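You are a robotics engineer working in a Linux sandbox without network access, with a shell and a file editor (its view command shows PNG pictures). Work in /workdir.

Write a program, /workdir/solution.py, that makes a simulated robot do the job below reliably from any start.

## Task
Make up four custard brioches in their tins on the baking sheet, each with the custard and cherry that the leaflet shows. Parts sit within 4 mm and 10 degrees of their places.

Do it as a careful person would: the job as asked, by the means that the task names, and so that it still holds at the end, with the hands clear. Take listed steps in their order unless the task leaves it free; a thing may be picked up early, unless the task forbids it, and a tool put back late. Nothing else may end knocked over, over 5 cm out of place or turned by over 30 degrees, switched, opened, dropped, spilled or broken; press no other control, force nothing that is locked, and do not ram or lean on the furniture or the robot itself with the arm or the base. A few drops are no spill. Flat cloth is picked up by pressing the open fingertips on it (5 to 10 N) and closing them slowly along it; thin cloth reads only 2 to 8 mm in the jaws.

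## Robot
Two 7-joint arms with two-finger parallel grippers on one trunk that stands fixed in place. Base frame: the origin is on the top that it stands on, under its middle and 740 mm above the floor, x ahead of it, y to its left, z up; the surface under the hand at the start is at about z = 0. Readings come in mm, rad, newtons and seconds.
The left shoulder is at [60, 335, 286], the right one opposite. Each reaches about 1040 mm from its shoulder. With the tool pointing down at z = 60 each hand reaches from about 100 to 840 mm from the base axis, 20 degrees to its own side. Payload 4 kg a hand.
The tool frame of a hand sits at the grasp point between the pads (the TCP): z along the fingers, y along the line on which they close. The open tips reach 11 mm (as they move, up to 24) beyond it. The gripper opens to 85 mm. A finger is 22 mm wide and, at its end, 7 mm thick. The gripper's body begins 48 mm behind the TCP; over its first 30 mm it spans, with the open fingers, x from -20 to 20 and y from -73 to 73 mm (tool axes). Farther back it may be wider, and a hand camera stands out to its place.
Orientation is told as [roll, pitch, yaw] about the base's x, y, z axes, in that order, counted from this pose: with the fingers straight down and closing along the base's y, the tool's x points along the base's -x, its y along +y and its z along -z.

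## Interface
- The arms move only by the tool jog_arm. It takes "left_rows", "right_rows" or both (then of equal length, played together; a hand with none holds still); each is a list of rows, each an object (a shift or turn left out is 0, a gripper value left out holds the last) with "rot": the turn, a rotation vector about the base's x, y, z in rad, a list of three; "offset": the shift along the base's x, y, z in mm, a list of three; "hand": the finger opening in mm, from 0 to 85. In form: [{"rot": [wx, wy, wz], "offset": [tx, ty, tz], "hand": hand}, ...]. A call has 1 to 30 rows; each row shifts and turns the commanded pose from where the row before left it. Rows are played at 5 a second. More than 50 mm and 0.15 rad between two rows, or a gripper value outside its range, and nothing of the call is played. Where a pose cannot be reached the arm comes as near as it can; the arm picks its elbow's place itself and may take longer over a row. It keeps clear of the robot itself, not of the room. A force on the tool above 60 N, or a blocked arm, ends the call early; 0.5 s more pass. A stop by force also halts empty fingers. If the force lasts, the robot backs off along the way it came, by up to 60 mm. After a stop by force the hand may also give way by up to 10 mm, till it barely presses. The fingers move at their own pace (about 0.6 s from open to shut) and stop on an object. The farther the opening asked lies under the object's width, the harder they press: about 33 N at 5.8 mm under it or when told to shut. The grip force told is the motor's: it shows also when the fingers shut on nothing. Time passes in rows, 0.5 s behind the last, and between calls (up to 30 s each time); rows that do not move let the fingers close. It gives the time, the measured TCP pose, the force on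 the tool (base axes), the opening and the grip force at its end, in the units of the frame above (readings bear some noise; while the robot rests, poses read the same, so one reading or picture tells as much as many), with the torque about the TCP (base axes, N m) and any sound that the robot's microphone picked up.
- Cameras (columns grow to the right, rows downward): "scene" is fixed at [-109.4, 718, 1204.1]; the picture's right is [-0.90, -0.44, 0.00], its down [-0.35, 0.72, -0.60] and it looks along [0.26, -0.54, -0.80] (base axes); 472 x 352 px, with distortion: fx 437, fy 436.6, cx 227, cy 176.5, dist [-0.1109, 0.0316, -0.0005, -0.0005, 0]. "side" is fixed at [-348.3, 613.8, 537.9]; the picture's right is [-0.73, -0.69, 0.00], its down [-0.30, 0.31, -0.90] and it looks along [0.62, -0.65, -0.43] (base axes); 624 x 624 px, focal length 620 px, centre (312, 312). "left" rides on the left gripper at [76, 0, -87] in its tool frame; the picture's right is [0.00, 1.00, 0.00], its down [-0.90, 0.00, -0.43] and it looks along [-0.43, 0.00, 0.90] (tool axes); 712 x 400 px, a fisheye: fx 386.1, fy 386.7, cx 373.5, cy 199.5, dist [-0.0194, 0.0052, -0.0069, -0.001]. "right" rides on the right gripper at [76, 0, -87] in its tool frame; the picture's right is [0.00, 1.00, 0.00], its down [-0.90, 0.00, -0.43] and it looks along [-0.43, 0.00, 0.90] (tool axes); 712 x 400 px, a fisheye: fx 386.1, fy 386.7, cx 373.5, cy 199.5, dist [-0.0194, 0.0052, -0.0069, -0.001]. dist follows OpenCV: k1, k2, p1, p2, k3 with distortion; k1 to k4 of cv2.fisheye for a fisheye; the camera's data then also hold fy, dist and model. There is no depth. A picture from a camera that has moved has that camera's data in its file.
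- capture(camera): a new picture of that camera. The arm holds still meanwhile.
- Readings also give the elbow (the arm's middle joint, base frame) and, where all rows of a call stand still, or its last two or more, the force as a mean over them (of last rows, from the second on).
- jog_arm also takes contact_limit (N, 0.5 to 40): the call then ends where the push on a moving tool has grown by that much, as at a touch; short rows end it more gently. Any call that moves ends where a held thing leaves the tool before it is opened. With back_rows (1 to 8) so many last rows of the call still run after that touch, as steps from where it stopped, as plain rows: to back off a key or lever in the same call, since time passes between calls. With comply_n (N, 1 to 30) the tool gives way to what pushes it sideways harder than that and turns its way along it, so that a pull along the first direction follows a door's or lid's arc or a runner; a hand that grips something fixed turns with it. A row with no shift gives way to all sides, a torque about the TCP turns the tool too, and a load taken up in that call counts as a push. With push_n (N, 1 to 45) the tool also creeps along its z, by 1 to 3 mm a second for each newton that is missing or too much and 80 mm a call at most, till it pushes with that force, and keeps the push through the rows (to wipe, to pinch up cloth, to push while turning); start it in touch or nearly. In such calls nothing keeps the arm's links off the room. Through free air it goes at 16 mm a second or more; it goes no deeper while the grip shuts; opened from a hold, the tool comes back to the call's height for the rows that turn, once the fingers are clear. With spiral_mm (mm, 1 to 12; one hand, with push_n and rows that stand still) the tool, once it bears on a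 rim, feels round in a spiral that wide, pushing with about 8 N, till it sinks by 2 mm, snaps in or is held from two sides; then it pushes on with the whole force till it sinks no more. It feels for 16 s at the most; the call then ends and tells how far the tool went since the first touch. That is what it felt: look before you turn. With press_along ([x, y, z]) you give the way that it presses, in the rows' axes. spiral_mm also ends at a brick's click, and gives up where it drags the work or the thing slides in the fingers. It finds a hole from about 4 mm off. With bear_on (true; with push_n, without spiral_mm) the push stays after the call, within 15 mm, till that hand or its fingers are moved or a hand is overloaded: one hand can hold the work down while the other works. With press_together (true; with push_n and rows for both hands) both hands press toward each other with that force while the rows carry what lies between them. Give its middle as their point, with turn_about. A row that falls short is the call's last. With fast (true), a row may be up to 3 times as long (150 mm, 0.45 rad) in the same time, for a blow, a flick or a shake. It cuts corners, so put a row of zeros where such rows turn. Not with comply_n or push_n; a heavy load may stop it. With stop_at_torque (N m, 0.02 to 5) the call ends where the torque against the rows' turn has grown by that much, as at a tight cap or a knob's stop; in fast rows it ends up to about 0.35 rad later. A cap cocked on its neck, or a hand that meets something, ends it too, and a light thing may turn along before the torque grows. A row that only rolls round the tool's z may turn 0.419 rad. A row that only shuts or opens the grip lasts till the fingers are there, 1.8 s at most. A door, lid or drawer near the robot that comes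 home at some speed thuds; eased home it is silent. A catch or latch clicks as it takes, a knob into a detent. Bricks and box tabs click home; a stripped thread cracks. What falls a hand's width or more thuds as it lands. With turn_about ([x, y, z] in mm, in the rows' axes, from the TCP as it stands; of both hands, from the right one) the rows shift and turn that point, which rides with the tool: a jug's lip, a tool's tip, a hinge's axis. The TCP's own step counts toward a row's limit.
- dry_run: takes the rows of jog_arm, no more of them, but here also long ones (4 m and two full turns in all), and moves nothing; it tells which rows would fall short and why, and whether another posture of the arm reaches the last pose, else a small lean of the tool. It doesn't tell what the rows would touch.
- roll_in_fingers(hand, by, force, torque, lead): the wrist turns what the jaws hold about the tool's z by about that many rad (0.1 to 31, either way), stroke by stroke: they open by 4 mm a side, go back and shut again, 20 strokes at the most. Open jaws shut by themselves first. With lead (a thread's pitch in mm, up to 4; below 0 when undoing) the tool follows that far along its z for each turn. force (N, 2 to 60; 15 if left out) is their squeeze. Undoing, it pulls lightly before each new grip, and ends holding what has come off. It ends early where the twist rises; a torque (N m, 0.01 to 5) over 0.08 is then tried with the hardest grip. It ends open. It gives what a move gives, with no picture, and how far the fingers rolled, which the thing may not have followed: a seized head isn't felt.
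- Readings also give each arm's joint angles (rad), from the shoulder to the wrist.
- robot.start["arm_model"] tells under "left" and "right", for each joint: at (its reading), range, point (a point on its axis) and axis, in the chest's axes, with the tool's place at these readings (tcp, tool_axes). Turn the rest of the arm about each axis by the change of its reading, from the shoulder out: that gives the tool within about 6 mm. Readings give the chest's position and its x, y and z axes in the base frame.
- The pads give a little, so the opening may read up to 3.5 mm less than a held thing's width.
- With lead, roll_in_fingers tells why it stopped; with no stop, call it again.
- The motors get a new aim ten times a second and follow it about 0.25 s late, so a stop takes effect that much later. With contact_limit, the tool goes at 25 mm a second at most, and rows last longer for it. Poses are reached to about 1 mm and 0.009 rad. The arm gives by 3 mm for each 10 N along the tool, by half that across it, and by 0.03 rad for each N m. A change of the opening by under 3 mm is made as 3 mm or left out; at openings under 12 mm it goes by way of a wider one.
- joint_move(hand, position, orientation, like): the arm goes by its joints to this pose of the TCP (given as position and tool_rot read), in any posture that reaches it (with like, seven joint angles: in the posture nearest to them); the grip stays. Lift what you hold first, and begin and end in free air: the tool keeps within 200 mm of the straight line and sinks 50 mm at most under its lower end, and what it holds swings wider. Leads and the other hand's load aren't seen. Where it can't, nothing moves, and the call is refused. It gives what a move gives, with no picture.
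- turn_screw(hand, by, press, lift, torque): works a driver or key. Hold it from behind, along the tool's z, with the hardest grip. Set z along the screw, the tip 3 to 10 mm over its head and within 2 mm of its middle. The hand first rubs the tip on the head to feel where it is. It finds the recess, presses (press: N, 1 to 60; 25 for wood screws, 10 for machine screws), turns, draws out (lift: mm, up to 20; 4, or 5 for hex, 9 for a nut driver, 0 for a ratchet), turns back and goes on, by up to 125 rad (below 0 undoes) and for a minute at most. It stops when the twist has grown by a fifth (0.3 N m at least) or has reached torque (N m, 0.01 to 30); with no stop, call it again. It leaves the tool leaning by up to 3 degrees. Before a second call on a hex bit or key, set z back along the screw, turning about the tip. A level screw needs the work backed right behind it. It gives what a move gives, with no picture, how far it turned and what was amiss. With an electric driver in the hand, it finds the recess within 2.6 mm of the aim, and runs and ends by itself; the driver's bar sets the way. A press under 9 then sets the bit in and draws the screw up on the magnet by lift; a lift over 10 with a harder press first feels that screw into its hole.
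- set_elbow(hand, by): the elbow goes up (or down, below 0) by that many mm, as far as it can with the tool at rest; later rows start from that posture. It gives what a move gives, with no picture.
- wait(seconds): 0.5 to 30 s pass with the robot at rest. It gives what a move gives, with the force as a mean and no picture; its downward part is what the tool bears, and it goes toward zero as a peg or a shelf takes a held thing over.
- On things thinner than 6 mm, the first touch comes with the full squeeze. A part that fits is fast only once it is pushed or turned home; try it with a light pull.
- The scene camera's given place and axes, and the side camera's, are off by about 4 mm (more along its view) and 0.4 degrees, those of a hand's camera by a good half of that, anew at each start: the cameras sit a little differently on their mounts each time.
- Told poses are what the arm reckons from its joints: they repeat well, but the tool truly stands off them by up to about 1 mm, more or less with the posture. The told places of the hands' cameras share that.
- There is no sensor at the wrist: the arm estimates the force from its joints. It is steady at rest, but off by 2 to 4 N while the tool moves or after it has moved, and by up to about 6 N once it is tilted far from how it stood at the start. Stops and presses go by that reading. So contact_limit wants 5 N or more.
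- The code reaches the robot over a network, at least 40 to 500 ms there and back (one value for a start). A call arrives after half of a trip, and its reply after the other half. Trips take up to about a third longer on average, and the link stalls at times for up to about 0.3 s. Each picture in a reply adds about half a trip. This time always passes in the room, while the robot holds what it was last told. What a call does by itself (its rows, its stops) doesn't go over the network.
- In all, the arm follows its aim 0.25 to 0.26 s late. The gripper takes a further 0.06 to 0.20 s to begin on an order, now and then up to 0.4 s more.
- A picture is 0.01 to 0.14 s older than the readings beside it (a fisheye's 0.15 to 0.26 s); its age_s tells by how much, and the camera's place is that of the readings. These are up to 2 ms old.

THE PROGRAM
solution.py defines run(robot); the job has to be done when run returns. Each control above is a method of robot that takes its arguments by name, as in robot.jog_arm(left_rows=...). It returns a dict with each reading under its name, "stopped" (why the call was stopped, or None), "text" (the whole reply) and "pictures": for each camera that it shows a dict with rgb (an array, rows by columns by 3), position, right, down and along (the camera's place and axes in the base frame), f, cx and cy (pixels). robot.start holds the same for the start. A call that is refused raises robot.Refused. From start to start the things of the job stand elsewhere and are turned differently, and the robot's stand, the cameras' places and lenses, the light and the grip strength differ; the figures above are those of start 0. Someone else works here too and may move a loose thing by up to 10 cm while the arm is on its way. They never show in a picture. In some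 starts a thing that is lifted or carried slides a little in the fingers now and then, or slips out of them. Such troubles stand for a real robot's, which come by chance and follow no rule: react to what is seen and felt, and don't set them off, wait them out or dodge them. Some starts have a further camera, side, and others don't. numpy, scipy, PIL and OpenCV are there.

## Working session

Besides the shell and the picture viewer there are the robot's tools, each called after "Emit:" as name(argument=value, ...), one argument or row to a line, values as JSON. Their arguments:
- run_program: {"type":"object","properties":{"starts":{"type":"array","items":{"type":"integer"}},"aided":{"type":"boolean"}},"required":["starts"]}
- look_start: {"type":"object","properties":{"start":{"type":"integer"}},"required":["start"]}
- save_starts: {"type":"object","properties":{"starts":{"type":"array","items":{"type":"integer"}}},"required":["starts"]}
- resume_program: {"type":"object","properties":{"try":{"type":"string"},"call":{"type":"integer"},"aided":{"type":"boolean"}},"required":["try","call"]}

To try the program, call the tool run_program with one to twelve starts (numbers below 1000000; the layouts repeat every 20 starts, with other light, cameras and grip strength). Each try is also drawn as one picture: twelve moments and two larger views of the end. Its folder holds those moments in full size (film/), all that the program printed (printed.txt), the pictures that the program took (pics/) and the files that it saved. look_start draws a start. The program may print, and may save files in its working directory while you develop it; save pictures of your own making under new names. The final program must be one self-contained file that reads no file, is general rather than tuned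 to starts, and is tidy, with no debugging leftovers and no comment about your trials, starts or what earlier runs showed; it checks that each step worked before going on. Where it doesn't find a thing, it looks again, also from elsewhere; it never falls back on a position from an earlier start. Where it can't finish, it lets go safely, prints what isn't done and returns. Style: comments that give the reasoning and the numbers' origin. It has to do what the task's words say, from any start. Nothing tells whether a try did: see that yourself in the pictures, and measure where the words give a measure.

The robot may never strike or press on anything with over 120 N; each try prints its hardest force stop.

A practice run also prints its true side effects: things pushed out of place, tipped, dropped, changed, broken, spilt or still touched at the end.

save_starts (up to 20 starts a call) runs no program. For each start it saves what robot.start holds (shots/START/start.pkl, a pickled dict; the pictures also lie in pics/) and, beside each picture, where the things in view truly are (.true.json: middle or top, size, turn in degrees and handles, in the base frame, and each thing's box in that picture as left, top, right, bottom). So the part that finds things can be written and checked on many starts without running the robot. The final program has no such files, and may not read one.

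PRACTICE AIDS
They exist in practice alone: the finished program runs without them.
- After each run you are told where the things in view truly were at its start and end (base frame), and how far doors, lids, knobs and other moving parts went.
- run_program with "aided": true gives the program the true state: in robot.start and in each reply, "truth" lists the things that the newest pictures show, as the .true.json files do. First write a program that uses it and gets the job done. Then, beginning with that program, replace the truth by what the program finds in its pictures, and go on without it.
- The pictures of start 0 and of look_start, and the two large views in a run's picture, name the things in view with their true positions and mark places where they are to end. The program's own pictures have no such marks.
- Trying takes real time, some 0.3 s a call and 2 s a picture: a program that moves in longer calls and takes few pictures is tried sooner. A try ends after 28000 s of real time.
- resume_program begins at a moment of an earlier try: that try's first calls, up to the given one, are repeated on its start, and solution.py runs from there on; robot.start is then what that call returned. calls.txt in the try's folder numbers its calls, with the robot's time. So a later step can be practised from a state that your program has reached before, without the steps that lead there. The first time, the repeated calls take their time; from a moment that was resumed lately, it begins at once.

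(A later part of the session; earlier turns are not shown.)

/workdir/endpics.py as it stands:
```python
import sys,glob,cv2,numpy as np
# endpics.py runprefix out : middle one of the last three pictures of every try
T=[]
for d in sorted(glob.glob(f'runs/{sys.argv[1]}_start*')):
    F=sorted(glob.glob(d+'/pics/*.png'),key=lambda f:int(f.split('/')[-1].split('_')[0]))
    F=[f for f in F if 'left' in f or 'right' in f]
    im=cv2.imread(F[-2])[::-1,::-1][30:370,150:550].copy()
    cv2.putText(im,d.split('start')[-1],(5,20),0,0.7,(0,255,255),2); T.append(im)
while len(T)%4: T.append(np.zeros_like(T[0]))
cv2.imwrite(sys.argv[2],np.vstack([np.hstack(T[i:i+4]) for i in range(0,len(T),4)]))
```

View /tmp/end027.png

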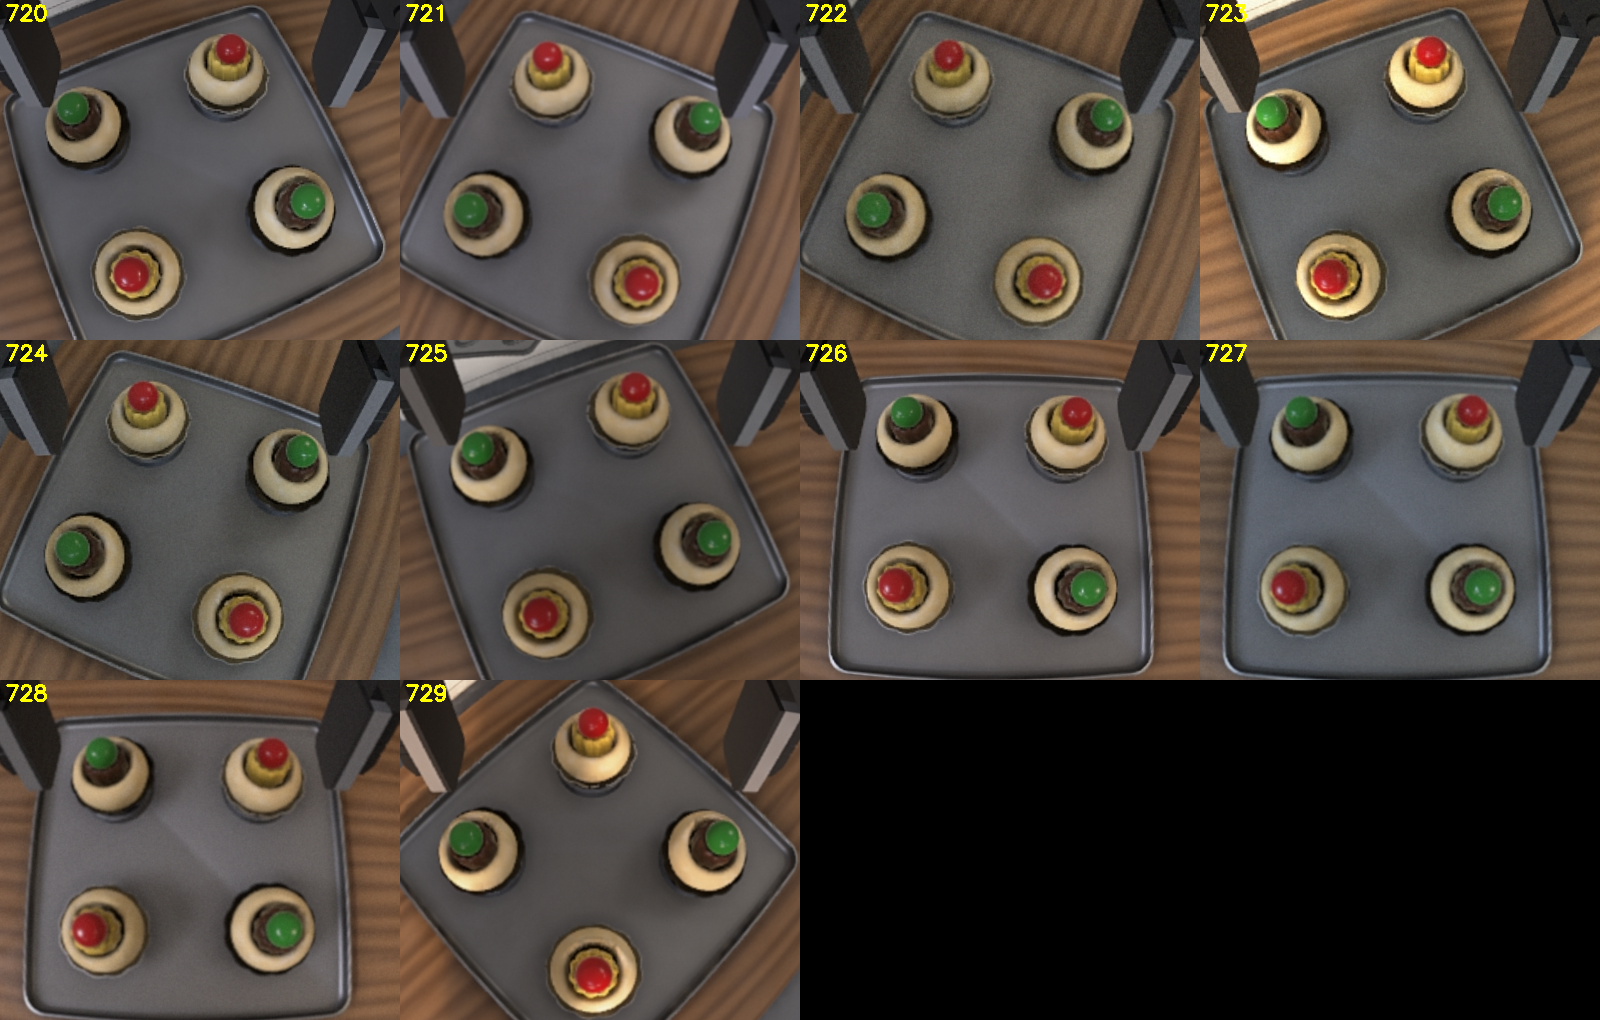

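Emit:
run_program(
  starts=[730,731,732,733,734,735,736,737,738,739],
)

```text
start 730: the program ran to its end; ended at 710 s after 532 calls; force stops 0; side effects: none; picture: runs/028_start730/film.png
truly, at the start (base frame, mm): ringed baking sheet middle [345.0, -150.0, 19.0], turned -90.0 degrees; silver fluted tin middle [503.0, 242.0, 25.0], turned 134.0 degrees; hollowed dough ball middle [352.0, 241.0, 32.0], turned -171.0 degrees; set vanilla custard middle [469.0, -311.0, 23.0], turned 125.0 degrees; red candied cherry middle [300.0, -330.0, 21.0], turned -90.0 degrees; silver fluted tin middle [353.0, 16.0, 25.0], turned -107.0 degrees; hollowed dough ball middle [196.0, 197.0, 32.0], turned -134.0 degrees; set vanilla custard middle [231.0, -462.0, 23.0], turned -62.0 degrees; red candied cherry middle [240.0, -395.0, 21.0], turned -90.0 degrees; black fluted tin middle [456.0, 129.0, 25.0], turned -53.0 degrees; hollowed dough ball middle [440.0, -458.0, 32.0], turned 8.0 degrees; set chocolate custard middle [500.0, -436.0, 23.0], turned -23.0 degrees; green candied cherry middle [240.0, -330.0, 21.0], turned -90.0 degrees; black fluted tin middle [205.0, 72.0, 25.0], turned 90.0 degrees; hollowed dough ball middle [236.0, -542.0, 32.0], turned 50.0 degrees; set chocolate custard middle [317.0, -479.0, 23.0], turned -124.0 degrees
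truly, at the end (base frame, mm): ringed baking sheet middle [345.0, -150.0, 19.0], turned -90.0 degrees; silver fluted tin middle [395.0, -200.0, 29.0], turned 135.0 degrees; hollowed dough ball middle [395.0, -101.0, 39.0], turned -169.0 degrees; set vanilla custard middle [294.0, -100.0, 58.0], turned 125.0 degrees; red candied cherry middle [295.0, -100.0, 72.0], turned -89.0 degrees; silver fluted tin middle [295.0, -100.0, 29.0], turned -106.0 degrees; hollowed dough ball middle [295.0, -100.0, 39.0], turned -132.0 degrees; set vanilla custard middle [394.0, -200.0, 58.0], turned -63.0 degrees; red candied cherry middle [394.0, -200.0, 72.0], turned -92.0 degrees; black fluted tin middle [395.0, -99.0, 29.0], turned -52.0 degrees; hollowed dough ball middle [395.0, -199.0, 39.0], turned 9.0 degrees; set chocolate custard middle [394.0, -101.0, 58.0], turned -23.0 degrees; green candied cherry middle [394.0, -101.0, 72.0], turned -90.0 degrees; black fluted tin middle [295.0, -200.0, 29.0], turned 89.0 degrees; hollowed dough ball middle [294.0, -200.0, 39.0], turned 78.0 degrees; set chocolate custard middle [294.0, -200.0, 58.0], turned -107.0 degrees
Taking stock: the dough ball isn't where it was.
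All four brioches are made up.

start 731: the program ran to its end; ended at 842 s after 742 calls; force stops 0; side effects: none; picture: runs/028_start731/film.png
truly, at the start (base frame, mm): ringed baking sheet middle [345.0, -150.0, 19.0], turned -90.0 degrees; silver fluted tin middle [159.0, -150.0, 20.0], turned 71.0 degrees; hollowed dough ball middle [470.0, 229.0, 32.0], turned 117.0 degrees; set vanilla custard middle [485.0, -361.0, 23.0], turned 1.0 degrees; red candied cherry middle [300.0, -330.0, 21.0], turned -90.0 degrees; silver fluted tin middle [364.0, 324.0, 19.0], turned 90.0 degrees; hollowed dough ball middle [269.0, 211.0, 32.0], turned -2.0 degrees; set vanilla custard middle [499.0, -461.0, 23.0], turned 179.0 degrees; red candied cherry middle [240.0, -395.0, 21.0], turned -90.0 degrees; black fluted tin middle [164.0, 4.0, 18.0], turned 93.0 degrees; hollowed dough ball middle [359.0, -545.0, 32.0], turned -5.0 degrees; set chocolate custard middle [423.0, -289.0, 23.0], turned 73.0 degrees; green candied cherry middle [240.0, -330.0, 21.0], turned -90.0 degrees; black fluted tin middle [225.0, 127.0, 25.0], turned -35.0 degrees; hollowed dough ball middle [158.0, -344.0, 22.0], turned 117.0 degrees; set chocolate custard middle [490.0, -573.0, 23.0], turned -112.0 degrees
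truly, at the end (base frame, mm): ringed baking sheet middle [345.0, -150.0, 19.0], turned -90.0 degrees; silver fluted tin middle [295.0, -100.0, 29.0], turned 45.0 degrees; hollowed dough ball middle [394.0, -100.0, 39.0], turned 117.0 degrees; set vanilla custard middle [295.0, -100.0, 58.0], turned 1.0 degrees; red candied cherry middle [295.0, -100.0, 72.0], turned -89.0 degrees; silver fluted tin middle [395.0, -200.0, 29.0], turned 62.0 degrees; hollowed dough ball middle [296.0, -100.0, 39.0], turned -2.0 degrees; set vanilla custard middle [394.0, -200.0, 58.0], turned 178.0 degrees; red candied cherry middle [394.0, -200.0, 72.0], turned -94.0 degrees; black fluted tin middle [296.0, -202.0, 29.0], turned 92.0 degrees; hollowed dough ball middle [394.0, -200.0, 39.0], turned -5.0 degrees; set chocolate custard middle [395.0, -100.0, 58.0], turned 74.0 degrees; green candied cherry middle [395.0, -100.0, 72.0], turned -92.0 degrees; black fluted tin middle [395.0, -100.0, 29.0], turned -36.0 degrees; hollowed dough ball middle [296.0, -202.0, 39.0], turned -15.0 degrees; set chocolate custard middle [296.0, -202.0, 58.0], turned -98.0 degrees
All four brioches are made up.

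start 732: the program ran to its end; ended at 792 s after 574 calls; force stops 0; side effects: none; picture: runs/028_start732/film.png
truly, at the start (base frame, mm): ringed baking sheet middle [331.0, -68.0, 19.0], turned -90.0 degrees; silver fluted tin middle [337.0, 219.0, 25.0], turned 32.0 degrees; hollowed dough ball middle [422.0, 333.0, 32.0], turned 156.0 degrees; set vanilla custard middle [488.0, -89.0, 23.0], turned -83.0 degrees; red candied cherry middle [287.0, -248.0, 21.0], turned -90.0 degrees; silver fluted tin middle [185.0, 282.0, 25.0], turned 62.0 degrees; hollowed dough ball middle [291.0, 356.0, 32.0], turned 23.0 degrees; set vanilla custard middle [369.0, -545.0, 11.0], turned -3.0 degrees; red candied cherry middle [228.0, -314.0, 21.0], turned -90.0 degrees; black fluted tin middle [266.0, 96.0, 25.0], turned -80.0 degrees; hollowed dough ball middle [370.0, -403.0, 32.0], turned 12.0 degrees; set chocolate custard middle [341.0, -482.0, 23.0], turned -162.0 degrees; green candied cherry middle [227.0, -249.0, 21.0], turned -90.0 degrees; black fluted tin middle [468.0, 225.0, 25.0], turned 167.0 degrees; hollowed dough ball middle [227.0, -432.0, 32.0], turned -81.0 degrees; set chocolate custard middle [480.0, -410.0, 23.0], turned -160.0 degrees
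truly, at the end (base frame, mm): ringed baking sheet middle [331.0, -68.0, 19.0], turned -90.0 degrees; silver fluted tin middle [280.0, -19.0, 29.0], turned 32.0 degrees; hollowed dough ball middle [381.0, -18.0, 39.0], turned 157.0 degrees; set vanilla custard middle [281.0, -19.0, 58.0], turned -82.0 degrees; red candied cherry middle [281.0, -19.0, 72.0], turned -90.0 degrees; silver fluted tin middle [381.0, -118.0, 29.0], turned 61.0 degrees; hollowed dough ball middle [281.0, -19.0, 39.0], turned 20.0 degrees; set vanilla custard middle [381.0, -119.0, 58.0], turned 26.0 degrees; red candied cherry middle [381.0, -119.0, 72.0], turned -91.0 degrees; black fluted tin middle [381.0, -18.0, 29.0], turned -78.0 degrees; hollowed dough ball middle [382.0, -119.0, 39.0], turned 15.0 degrees; set chocolate custard middle [281.0, -119.0, 58.0], turned -161.0 degrees; green candied cherry middle [381.0, -19.0, 72.0], turned -89.0 degrees; black fluted tin middle [282.0, -119.0, 29.0], turned 167.0 degrees; hollowed dough ball middle [282.0, -119.0, 39.0], turned -79.0 degrees; set chocolate custard middle [381.0, -19.0, 58.0], turned -159.0 degrees
All four brioches are made up.

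start 733: the program ran to its end; ended at 1452 s after 998 calls; force stops 0; side effects: none; picture: runs/028_start733/film.png
truly, at the start (base frame, mm): ringed baking sheet middle [345.0, -100.0, 19.0], turned -90.0 degrees; silver fluted tin middle [337.0, 358.0, 25.0], turned 126.0 degrees; hollowed dough ball middle [447.0, 391.0, 22.0], turned 4.0 degrees; set vanilla custard middle [475.0, -260.0, 23.0], turned -114.0 degrees; red candied cherry middle [300.0, -280.0, 21.0], turned -90.0 degrees; silver fluted tin middle [315.0, 81.0, 25.0], turned 44.0 degrees; hollowed dough ball middle [211.0, 224.0, 32.0], turned -36.0 degrees; set vanilla custard middle [506.0, -444.0, 23.0], turned -113.0 degrees; red candied cherry middle [240.0, -345.0, 21.0], turned -90.0 degrees; black fluted tin middle [212.0, 316.0, 25.0], turned 63.0 degrees; hollowed dough ball middle [406.0, -591.0, 22.0], turned -58.0 degrees; set chocolate custard middle [165.0, -367.0, 13.0], turned 96.0 degrees; green candied cherry middle [240.0, -280.0, 21.0], turned -90.0 degrees; black fluted tin middle [457.0, 258.0, 25.0], turned 89.0 degrees; hollowed dough ball middle [150.0, -289.0, 22.0], turned -146.0 degrees; set chocolate custard middle [392.0, -416.0, 23.0], turned 34.0 degrees
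truly, at the end (base frame, mm): ringed baking sheet middle [415.0, -104.0, 19.0], turned -90.0 degrees; silver fluted tin middle [465.0, -154.0, 29.0], turned 141.0 degrees; hollowed dough ball middle [465.0, -55.0, 39.0], turned -15.0 degrees; set vanilla custard middle [365.0, -54.0, 58.0], turned -114.0 degrees; red candied cherry middle [365.0, -54.0, 72.0], turned -81.0 degrees; silver fluted tin middle [364.0, -55.0, 29.0], turned 45.0 degrees; hollowed dough ball middle [365.0, -54.0, 39.0], turned -36.0 degrees; set vanilla custard middle [465.0, -154.0, 58.0], turned -113.0 degrees; red candied cherry middle [465.0, -154.0, 72.0], turned -93.0 degrees; black fluted tin middle [367.0, -154.0, 29.0], turned 16.0 degrees; hollowed dough ball middle [366.0, -154.0, 39.0], turned -75.0 degrees; set chocolate custard middle [366.0, -155.0, 58.0], turned -16.0 degrees; green candied cherry middle [464.0, -54.0, 72.0], turned -89.0 degrees; black fluted tin middle [466.0, -54.0, 29.0], turned 89.0 degrees; hollowed dough ball middle [466.0, -154.0, 39.0], turned -105.0 degrees; set chocolate custard middle [464.0, -54.0, 58.0], turned 34.0 degrees
Taking stock: the seat for the silver tin isn't as it was.
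All four brioches are made up.

start 734: the program ran to its end; ended at 941 s after 760 calls; force stops 0; side effects: none; picture: runs/028_start734/film.png
truly, at the start (base frame, mm): ringed baking sheet middle [345.0, 0.0, 19.0], turned -90.0 degrees; silver fluted tin middle [197.0, 356.0, 25.0], turned 59.0 degrees; hollowed dough ball middle [411.0, 441.0, 32.0], turned 76.0 degrees; set vanilla custard middle [491.0, 4.0, 23.0], turned 133.0 degrees; red candied cherry middle [300.0, -180.0, 21.0], turned -90.0 degrees; silver fluted tin middle [217.0, 448.0, 25.0], turned -154.0 degrees; hollowed dough ball middle [186.0, 216.0, 32.0], turned 101.0 degrees; set vanilla custard middle [427.0, -141.0, 23.0], turned -149.0 degrees; red candied cherry middle [240.0, -245.0, 21.0], turned -90.0 degrees; black fluted tin middle [270.0, 246.0, 25.0], turned -45.0 degrees; hollowed dough ball middle [333.0, -338.0, 32.0], turned -131.0 degrees; set chocolate custard middle [239.0, -458.0, 23.0], turned 17.0 degrees; green candied cherry middle [240.0, -180.0, 21.0], turned -90.0 degrees; black fluted tin middle [449.0, 237.0, 25.0], turned -113.0 degrees; hollowed dough ball middle [158.0, -227.0, 22.0], turned 36.0 degrees; set chocolate custard middle [149.0, 24.0, 13.0], turned -90.0 degrees
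truly, at the end (base frame, mm): ringed baking sheet middle [345.0, 0.0, 19.0], turned -90.0 degrees; silver fluted tin middle [294.0, 49.0, 29.0], turned 29.0 degrees; hollowed dough ball middle [395.0, 49.0, 39.0], turned 75.0 degrees; set vanilla custard middle [295.0, 50.0, 58.0], turned 133.0 degrees; red candied cherry middle [295.0, 50.0, 72.0], turned -60.0 degrees; silver fluted tin middle [395.0, -50.0, 29.0], turned -155.0 degrees; hollowed dough ball middle [295.0, 50.0, 39.0], turned 101.0 degrees; set vanilla custard middle [395.0, -50.0, 58.0], turned -148.0 degrees; red candied cherry middle [395.0, -51.0, 72.0], turned -90.0 degrees; black fluted tin middle [296.0, -50.0, 29.0], turned -45.0 degrees; hollowed dough ball middle [395.0, -50.0, 39.0], turned -133.0 degrees; set chocolate custard middle [395.0, 49.0, 58.0], turned 17.0 degrees; green candied cherry middle [395.0, 50.0, 73.0], turned -90.0 degrees; black fluted tin middle [395.0, 50.0, 29.0], turned -113.0 degrees; hollowed dough ball middle [295.0, -50.0, 39.0], turned 165.0 degrees; set chocolate custard middle [295.0, -50.0, 58.0], turned 165.0 degrees
All four brioches are made up.

start 735: the program ran to its end; ended at 806 s after 716 calls; force stops 0; side effects: none; picture: runs/028_start735/film.png
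truly, at the start (base frame, mm): ringed baking sheet middle [339.0, 3.0, 19.0], turned -91.0 degrees; silver fluted tin middle [393.0, 478.0, 19.0], turned 118.0 degrees; hollowed dough ball middle [218.0, 214.0, 32.0], turned 76.0 degrees; set vanilla custard middle [463.0, 144.0, 23.0], turned -51.0 degrees; red candied cherry middle [292.0, -176.0, 21.0], turned -91.0 degrees; silver fluted tin middle [314.0, 262.0, 25.0], turned 164.0 degrees; hollowed dough ball middle [528.0, 311.0, 21.0], turned -99.0 degrees; set vanilla custard middle [295.0, -367.0, 23.0], turned 15.0 degrees; red candied cherry middle [231.0, -240.0, 21.0], turned -91.0 degrees; black fluted tin middle [190.0, 335.0, 25.0], turned -131.0 degrees; hollowed dough ball middle [259.0, -486.0, 22.0], turned 55.0 degrees; set chocolate custard middle [361.0, -155.0, 23.0], turned -157.0 degrees; green candied cherry middle [232.0, -175.0, 21.0], turned -91.0 degrees; black fluted tin middle [425.0, 337.0, 25.0], turned 53.0 degrees; hollowed dough ball middle [390.0, -452.0, 32.0], turned -174.0 degrees; set chocolate custard middle [406.0, -387.0, 23.0], turned -113.0 degrees
truly, at the end (base frame, mm): ringed baking sheet middle [339.0, 3.0, 19.0], turned -91.0 degrees; silver fluted tin middle [388.0, -47.0, 29.0], turned 83.0 degrees; hollowed dough ball middle [290.0, 54.0, 39.0], turned 75.0 degrees; set vanilla custard middle [289.0, 53.0, 58.0], turned -50.0 degrees; red candied cherry middle [289.0, 53.0, 72.0], turned -89.0 degrees; silver fluted tin middle [290.0, 55.0, 29.0], turned 165.0 degrees; hollowed dough ball middle [390.0, 52.0, 39.0], turned -165.0 degrees; set vanilla custard middle [388.0, -47.0, 58.0], turned 15.0 degrees; red candied cherry middle [388.0, -47.0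, 72.0], turned -91.0 degrees; black fluted tin middle [288.0, -46.0, 29.0], turned -102.0 degrees; hollowed dough ball middle [289.0, -46.0, 39.0], turned 75.0 degrees; set chocolate custard middle [390.0, 52.0, 58.0], turned -157.0 degrees; green candied cherry middle [390.0, 52.0, 72.0], turned -88.0 degrees; black fluted tin middle [389.0, 53.0, 29.0], turned 52.0 degrees; hollowed dough ball middle [389.0, -48.0, 39.0], turned -173.0 degrees; set chocolate custard middle [288.0, -46.0, 58.0], turned -112.0 degrees
All four brioches are made up.

start 736: the program ran to its end; ended at 1112 s after 833 calls; force stops 0; side effects: none; picture: runs/028_start736/film.png
truly, at the start (base frame, mm): ringed baking sheet middle [321.0, 8.0, 19.0], turned -91.0 degrees; silver fluted tin middle [167.0, 52.0, 25.0], turned -8.0 degrees; hollowed dough ball middle [511.0, 329.0, 21.0], turned -149.0 degrees; set vanilla custard middle [433.0, -169.0, 23.0], turned -95.0 degrees; red candied cherry middle [272.0, -171.0, 21.0], turned -91.0 degrees; silver fluted tin middle [210.0, 413.0, 25.0], turned 83.0 degrees; hollowed dough ball middle [322.0, 181.0, 32.0], turned 129.0 degrees; set vanilla custard middle [337.0, -403.0, 23.0], turned -74.0 degrees; red candied cherry middle [211.0, -235.0, 21.0], turned -91.0 degrees; black fluted tin middle [171.0, 242.0, 25.0], turned -61.0 degrees; hollowed dough ball middle [270.0, -430.0, 32.0], turned 27.0 degrees; set chocolate custard middle [384.0, -501.0, 11.0], turned -66.0 degrees; green candied cherry middle [212.0, -170.0, 21.0], turned -91.0 degrees; black fluted tin middle [294.0, 347.0, 25.0], turned 131.0 degrees; hollowed dough ball middle [401.0, -301.0, 32.0], turned -49.0 degrees; set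 chocolate custard middle [329.0, -314.0, 23.0], turned 80.0 degrees
truly, at the end (base frame, mm): ringed baking sheet middle [321.0, 8.0, 19.0], turned -91.0 degrees; silver fluted tin middle [271.0, 59.0, 29.0], turned -11.0 degrees; hollowed dough ball middle [271.0, -40.0, 39.0], turned 135.0 degrees; set vanilla custard middle [271.0, 59.0, 58.0], turned -96.0 degrees; red candied cherry middle [271.0, 59.0, 72.0], turned -91.0 degrees; silver fluted tin middle [369.0, -43.0, 29.0], turned 78.0 degrees; hollowed dough ball middle [272.0, 59.0, 39.0], turned 135.0 degrees; set vanilla custard middle [370.0, -43.0, 58.0], turned -75.0 degrees; red candied cherry middle [369.0, -43.0, 72.0], turned -87.0 degrees; black fluted tin middle [371.0, 57.0, 29.0], turned -62.0 degrees; hollowed dough ball middle [372.0, 57.0, 39.0], turned 26.0 degrees; set chocolate custard middle [271.0, -41.0, 58.0], turned 75.0 degrees; green candied cherry middle [370.0, 58.0, 72.0], turned -90.0 degrees; black fluted tin middle [270.0, -40.0, 29.0], turned 133.0 degrees; hollowed dough ball middle [370.0, -42.0, 39.0], turned -47.0 degrees; set chocolate custard middle [371.0, 57.0, 58.0], turned 79.0 degrees
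Taking stock: the part has slipped out of the fingers.
Taking stock: the part has slipped out of the fingers.
Taking stock: the part has slipped out of the fingers.
All four brioches are made up.

start 737: the program ran to its end; ended at 659 s after 595 calls; force stops 0; side effects: none; picture: runs/028_start737/film.png
truly, at the start (base frame, mm): ringed baking sheet middle [335.0, -140.0, 19.0], turned -89.0 degrees; silver fluted tin middle [314.0, 47.0, 25.0], turned 104.0 degrees; hollowed dough ball middle [332.0, 270.0, 32.0], turned 81.0 degrees; set vanilla custard middle [468.0, -340.0, 23.0], turned 105.0 degrees; red candied cherry middle [293.0, -320.0, 21.0], turned -89.0 degrees; silver fluted tin middle [338.0, 142.0, 25.0], turned 79.0 degrees; hollowed dough ball middle [183.0, 8.0, 32.0], turned -97.0 degrees; set vanilla custard middle [460.0, -536.0, 23.0], turned -46.0 degrees; red candied cherry middle [235.0, -387.0, 21.0], turned -89.0 degrees; black fluted tin middle [219.0, 231.0, 25.0], turned 122.0 degrees; hollowed dough ball middle [322.0, -483.0, 32.0], turned 40.0 degrees; set chocolate custard middle [217.0, -425.0, 23.0], turned -96.0 degrees; green candied cherry middle [233.0, -322.0, 21.0], turned -89.0 degrees; black fluted tin middle [515.0, 193.0, 20.0], turned 149.0 degrees; hollowed dough ball middle [226.0, -505.0, 32.0], turned -29.0 degrees; set chocolate custard middle [298.0, -579.0, 23.0], turned 108.0 degrees
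truly, at the end (base frame, mm): ringed baking sheet middle [335.0, -140.0, 19.0], turned -89.0 degrees; silver fluted tin middle [284.0, -91.0, 29.0], turned 105.0 degrees; hollowed dough ball middle [385.0, -89.0, 39.0], turned 77.0 degrees; set vanilla custard middle [284.0, -91.0, 58.0], turned 105.0 degrees; red candied cherry middle [284.0, -91.0, 72.0], turned -90.0 degrees; silver fluted tin middle [385.0, -189.0, 29.0], turned 77.0 degrees; hollowed dough ball middle [284.0, -91.0, 39.0], turned -98.0 degrees; set vanilla custard middle [387.0, -190.0, 58.0], turned -45.0 degrees; red candied cherry middle [386.0, -189.0, 73.0], turned -60.0 degrees; black fluted tin middle [384.0, -89.0, 29.0], turned 123.0 degrees; hollowed dough ball middle [386.0, -189.0, 39.0], turned 35.0 degrees; set chocolate custard middle [384.0, -90.0, 58.0], turned -96.0 degrees; green candied cherry middle [384.0, -90.0, 72.0], turned -60.0 degrees; black fluted tin middle [285.0, -190.0, 29.0], turned 165.0 degrees; hollowed dough ball middle [287.0, -190.0, 39.0], turned 15.0 degrees; set chocolate custard middle [286.0, -191.0, 58.0], turned 138.0 degrees
Taking stock: the dough ball isn't where it was.
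All four brioches are made up.

start 738: the program ran to its end; ended at 829 s after 664 calls; force stops 0; side effects: none; picture: runs/028_start738/film.png
truly, at the start (base frame, mm): ringed baking sheet middle [295.0, 50.0, 19.0], turned -90.0 degrees; silver fluted tin middle [163.0, 393.0, 25.0], turned 1.0 degrees; hollowed dough ball middle [274.0, 332.0, 32.0], turned -66.0 degrees; set vanilla custard middle [450.0, -31.0, 23.0], turned 165.0 degrees; red candied cherry middle [250.0, -130.0, 21.0], turned -90.0 degrees; silver fluted tin middle [480.0, 369.0, 21.0], turned -89.0 degrees; hollowed dough ball middle [244.0, 412.0, 32.0], turned -52.0 degrees; set vanilla custard middle [116.0, -15.0, 11.0], turned 29.0 degrees; red candied cherry middle [190.0, -195.0, 21.0], turned -90.0 degrees; black fluted tin middle [370.0, 222.0, 25.0], turned -105.0 degrees; hollowed dough ball middle [443.0, -304.0, 32.0], turned -89.0 degrees; set chocolate custard middle [116.0, -198.0, 11.0], turned -176.0 degrees; green candied cherry middle [190.0, -130.0, 21.0], turned -90.0 degrees; black fluted tin middle [441.0, 459.0, 25.0], turned 49.0 degrees; hollowed dough ball middle [234.0, -288.0, 32.0], turned -177.0 degrees; set chocolate custard middle [351.0, -441.0, 13.0], turned -3.0 degrees
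truly, at the end (base frame, mm): ringed baking sheet middle [295.0, 50.0, 19.0], turned -90.0 degrees; silver fluted tin middle [245.0, 102.0, 29.0], turned 1.0 degrees; hollowed dough ball middle [246.0, 101.0, 39.0], turned -67.0 degrees; set vanilla custard middle [345.0, 0.0, 58.0], turned 165.0 degrees; red candied cherry middle [247.0, 100.0, 72.0], turned -90.0 degrees; silver fluted tin middle [345.0, 0.0, 29.0], turned -15.0 degrees; hollowed dough ball middle [345.0, 99.0, 39.0], turned -52.0 degrees; set vanilla custard middle [247.0, 100.0, 58.0], turned -151.0 degrees; red candied cherry middle [345.0, 0.0, 72.0], turned -90.0 degrees; black fluted tin middle [345.0, 100.0, 29.0], turned -104.0 degrees; hollowed dough ball middle [247.0, 0.0, 39.0], turned -89.0 degrees; set chocolate custard middle [344.0, 99.0, 58.0], turned -176.0 degrees; green candied cherry middle [344.0, 99.0, 72.0], turned -90.0 degrees; black fluted tin middle [246.0, 0.0, 29.0], turned 41.0 degrees; hollowed dough ball middle [346.0, 0.0, 39.0], turned -177.0 degrees; set chocolate custard middle [246.0, -1.0, 58.0], turned -15.0 degrees
Taking stock: the black tin isn't where it was.
Taking stock: the chocolate custard isn't where it was.
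All four brioches are made up.

start 739: the program ran to its end; ended at 762 s after 581 calls; force stops 0; side effects: none; picture: runs/028_start739/film.png
truly, at the start (base frame, mm): ringed baking sheet middle [319.0, -132.0, 19.0], turned -92.0 degrees; silver fluted tin middle [180.0, 221.0, 25.0], turned 34.0 degrees; hollowed dough ball middle [268.0, 70.0, 32.0], turned -123.0 degrees; set vanilla custard middle [464.0, -145.0, 23.0], turned 64.0 degrees; red candied cherry middle [268.0, -310.0, 21.0], turned -92.0 degrees; silver fluted tin middle [358.0, 55.0, 25.0], turned 83.0 degrees; hollowed dough ball middle [352.0, 310.0, 32.0], turned -166.0 degrees; set vanilla custard middle [412.0, -586.0, 23.0], turned 55.0 degrees; red candied cherry middle [205.0, -373.0, 21.0], turned -92.0 degrees; black fluted tin middle [363.0, 173.0, 25.0], turned -55.0 degrees; hollowed dough ball middle [326.0, -507.0, 32.0], turned 22.0 degrees; set chocolate custard middle [436.0, -484.0, 23.0], turned -158.0 degrees; green candied cherry middle [208.0, -308.0, 21.0], turned -92.0 degrees; black fluted tin middle [519.0, 231.0, 20.0], turned 34.0 degrees; hollowed dough ball middle [315.0, -577.0, 32.0], turned 1.0 degrees; set chocolate custard middle [166.0, -158.0, 23.0], turned -112.0 degrees
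truly, at the end (base frame, mm): ringed baking sheet middle [319.0, -132.0, 19.0], turned -92.0 degrees; silver fluted tin middle [366.0, -184.0, 29.0], turned 35.0 degrees; hollowed dough ball middle [272.0, -81.0, 39.0], turned -124.0 degrees; set vanilla custard middle [271.0, -81.0, 58.0], turned 65.0 degrees; red candied cherry middle [271.0, -81.0, 72.0], turned -93.0 degrees; silver fluted tin middle [271.0, -80.0, 29.0], turned 81.0 degrees; hollowed dough ball middle [372.0, -85.0, 39.0], turned -165.0 degrees; set vanilla custard middle [366.0, -183.0, 58.0], turned 55.0 degrees; red candied cherry middle [366.0, -183.0, 72.0], turned -76.0 degrees; black fluted tin middle [372.0, -84.0, 29.0], turned -54.0 degrees; hollowed dough ball middle [367.0, -185.0, 39.0], turned 38.0 degrees; set chocolate custard middle [268.0, -180.0, 58.0], turned -142.0 degrees; green candied cherry middle [370.0, -84.0, 72.0], turned -78.0 degrees; black fluted tin middle [268.0, -182.0, 29.0], turned 45.0 degrees; hollowed dough ball middle [268.0, -181.0, 39.0], turned 1.0 degrees; set chocolate custard middle [370.0, -84.0, 58.0], turned -110.0 degrees
All four brioches are made up.
```

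```bash
cd /workdir && python3 endpics.py 028 /tmp/end028.png; cmp solution.py old/solution_027.py && echo same; grep -h -i -E "force|hardest" runs/028_start733/printed.txt | head -3; cat runs/028_start738/printed.txt
```

```text
same
Taking stock: the black tin isn't where it was.
Taking stock: the chocolate custard isn't where it was.
All four brioches are made up.
```

View /tmp/end028.png

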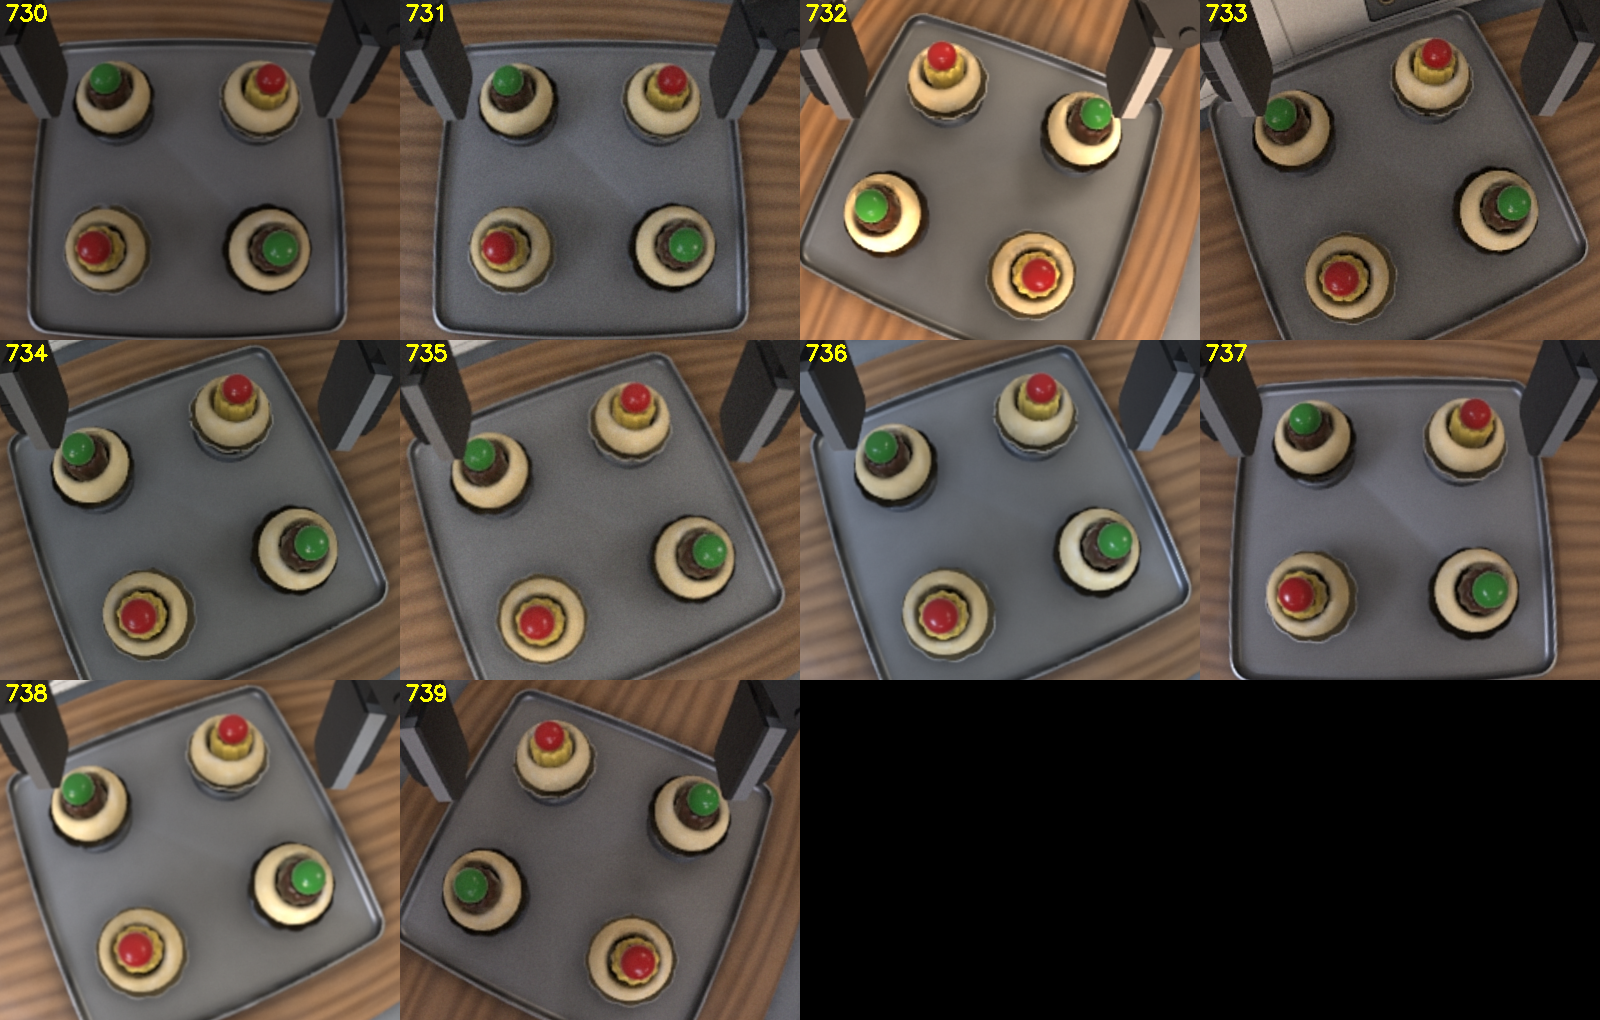

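View /workdir/runs/028_start733/film.png

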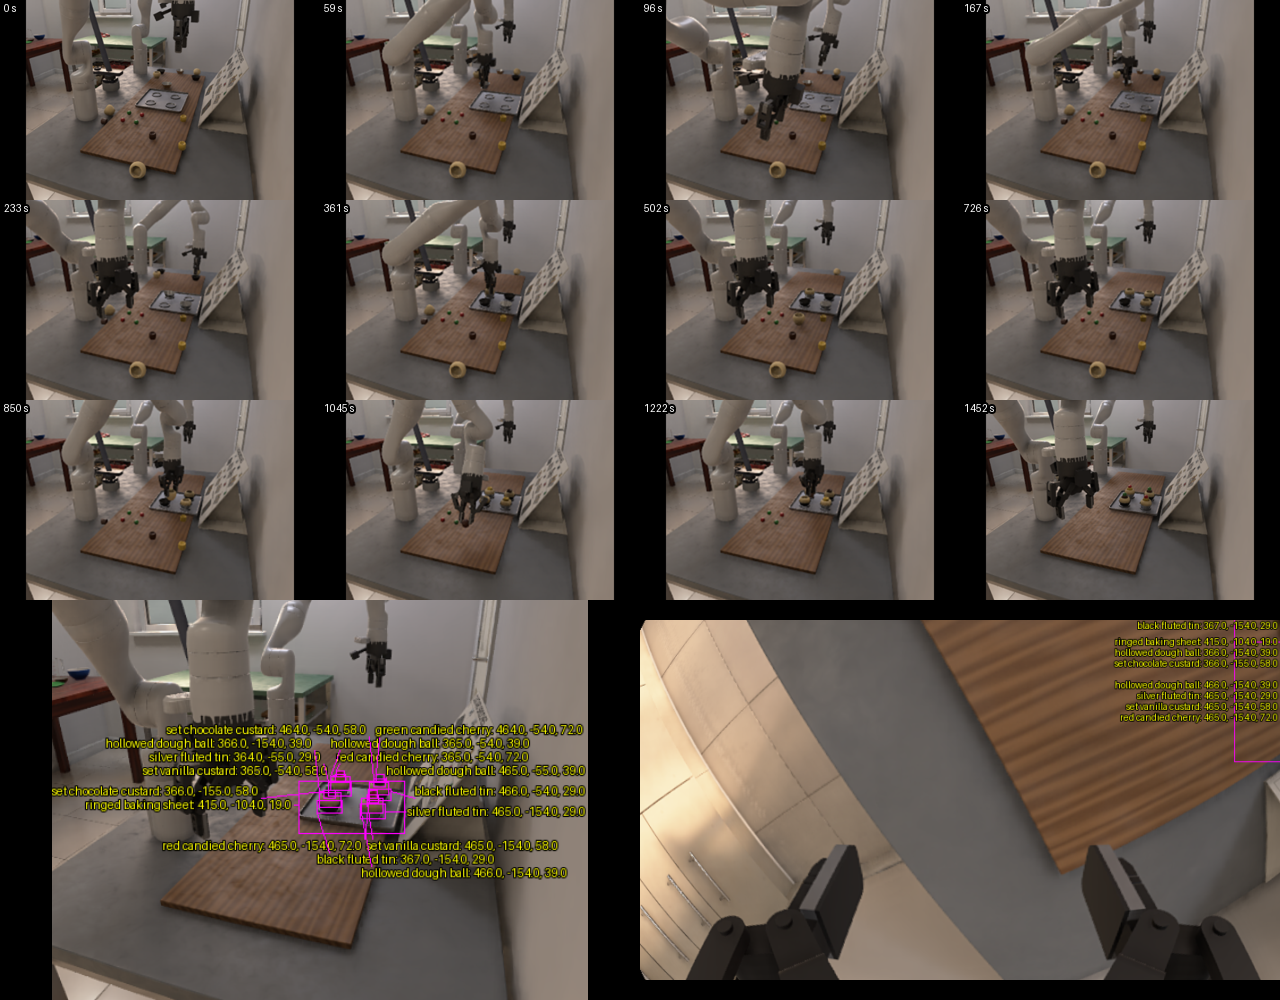

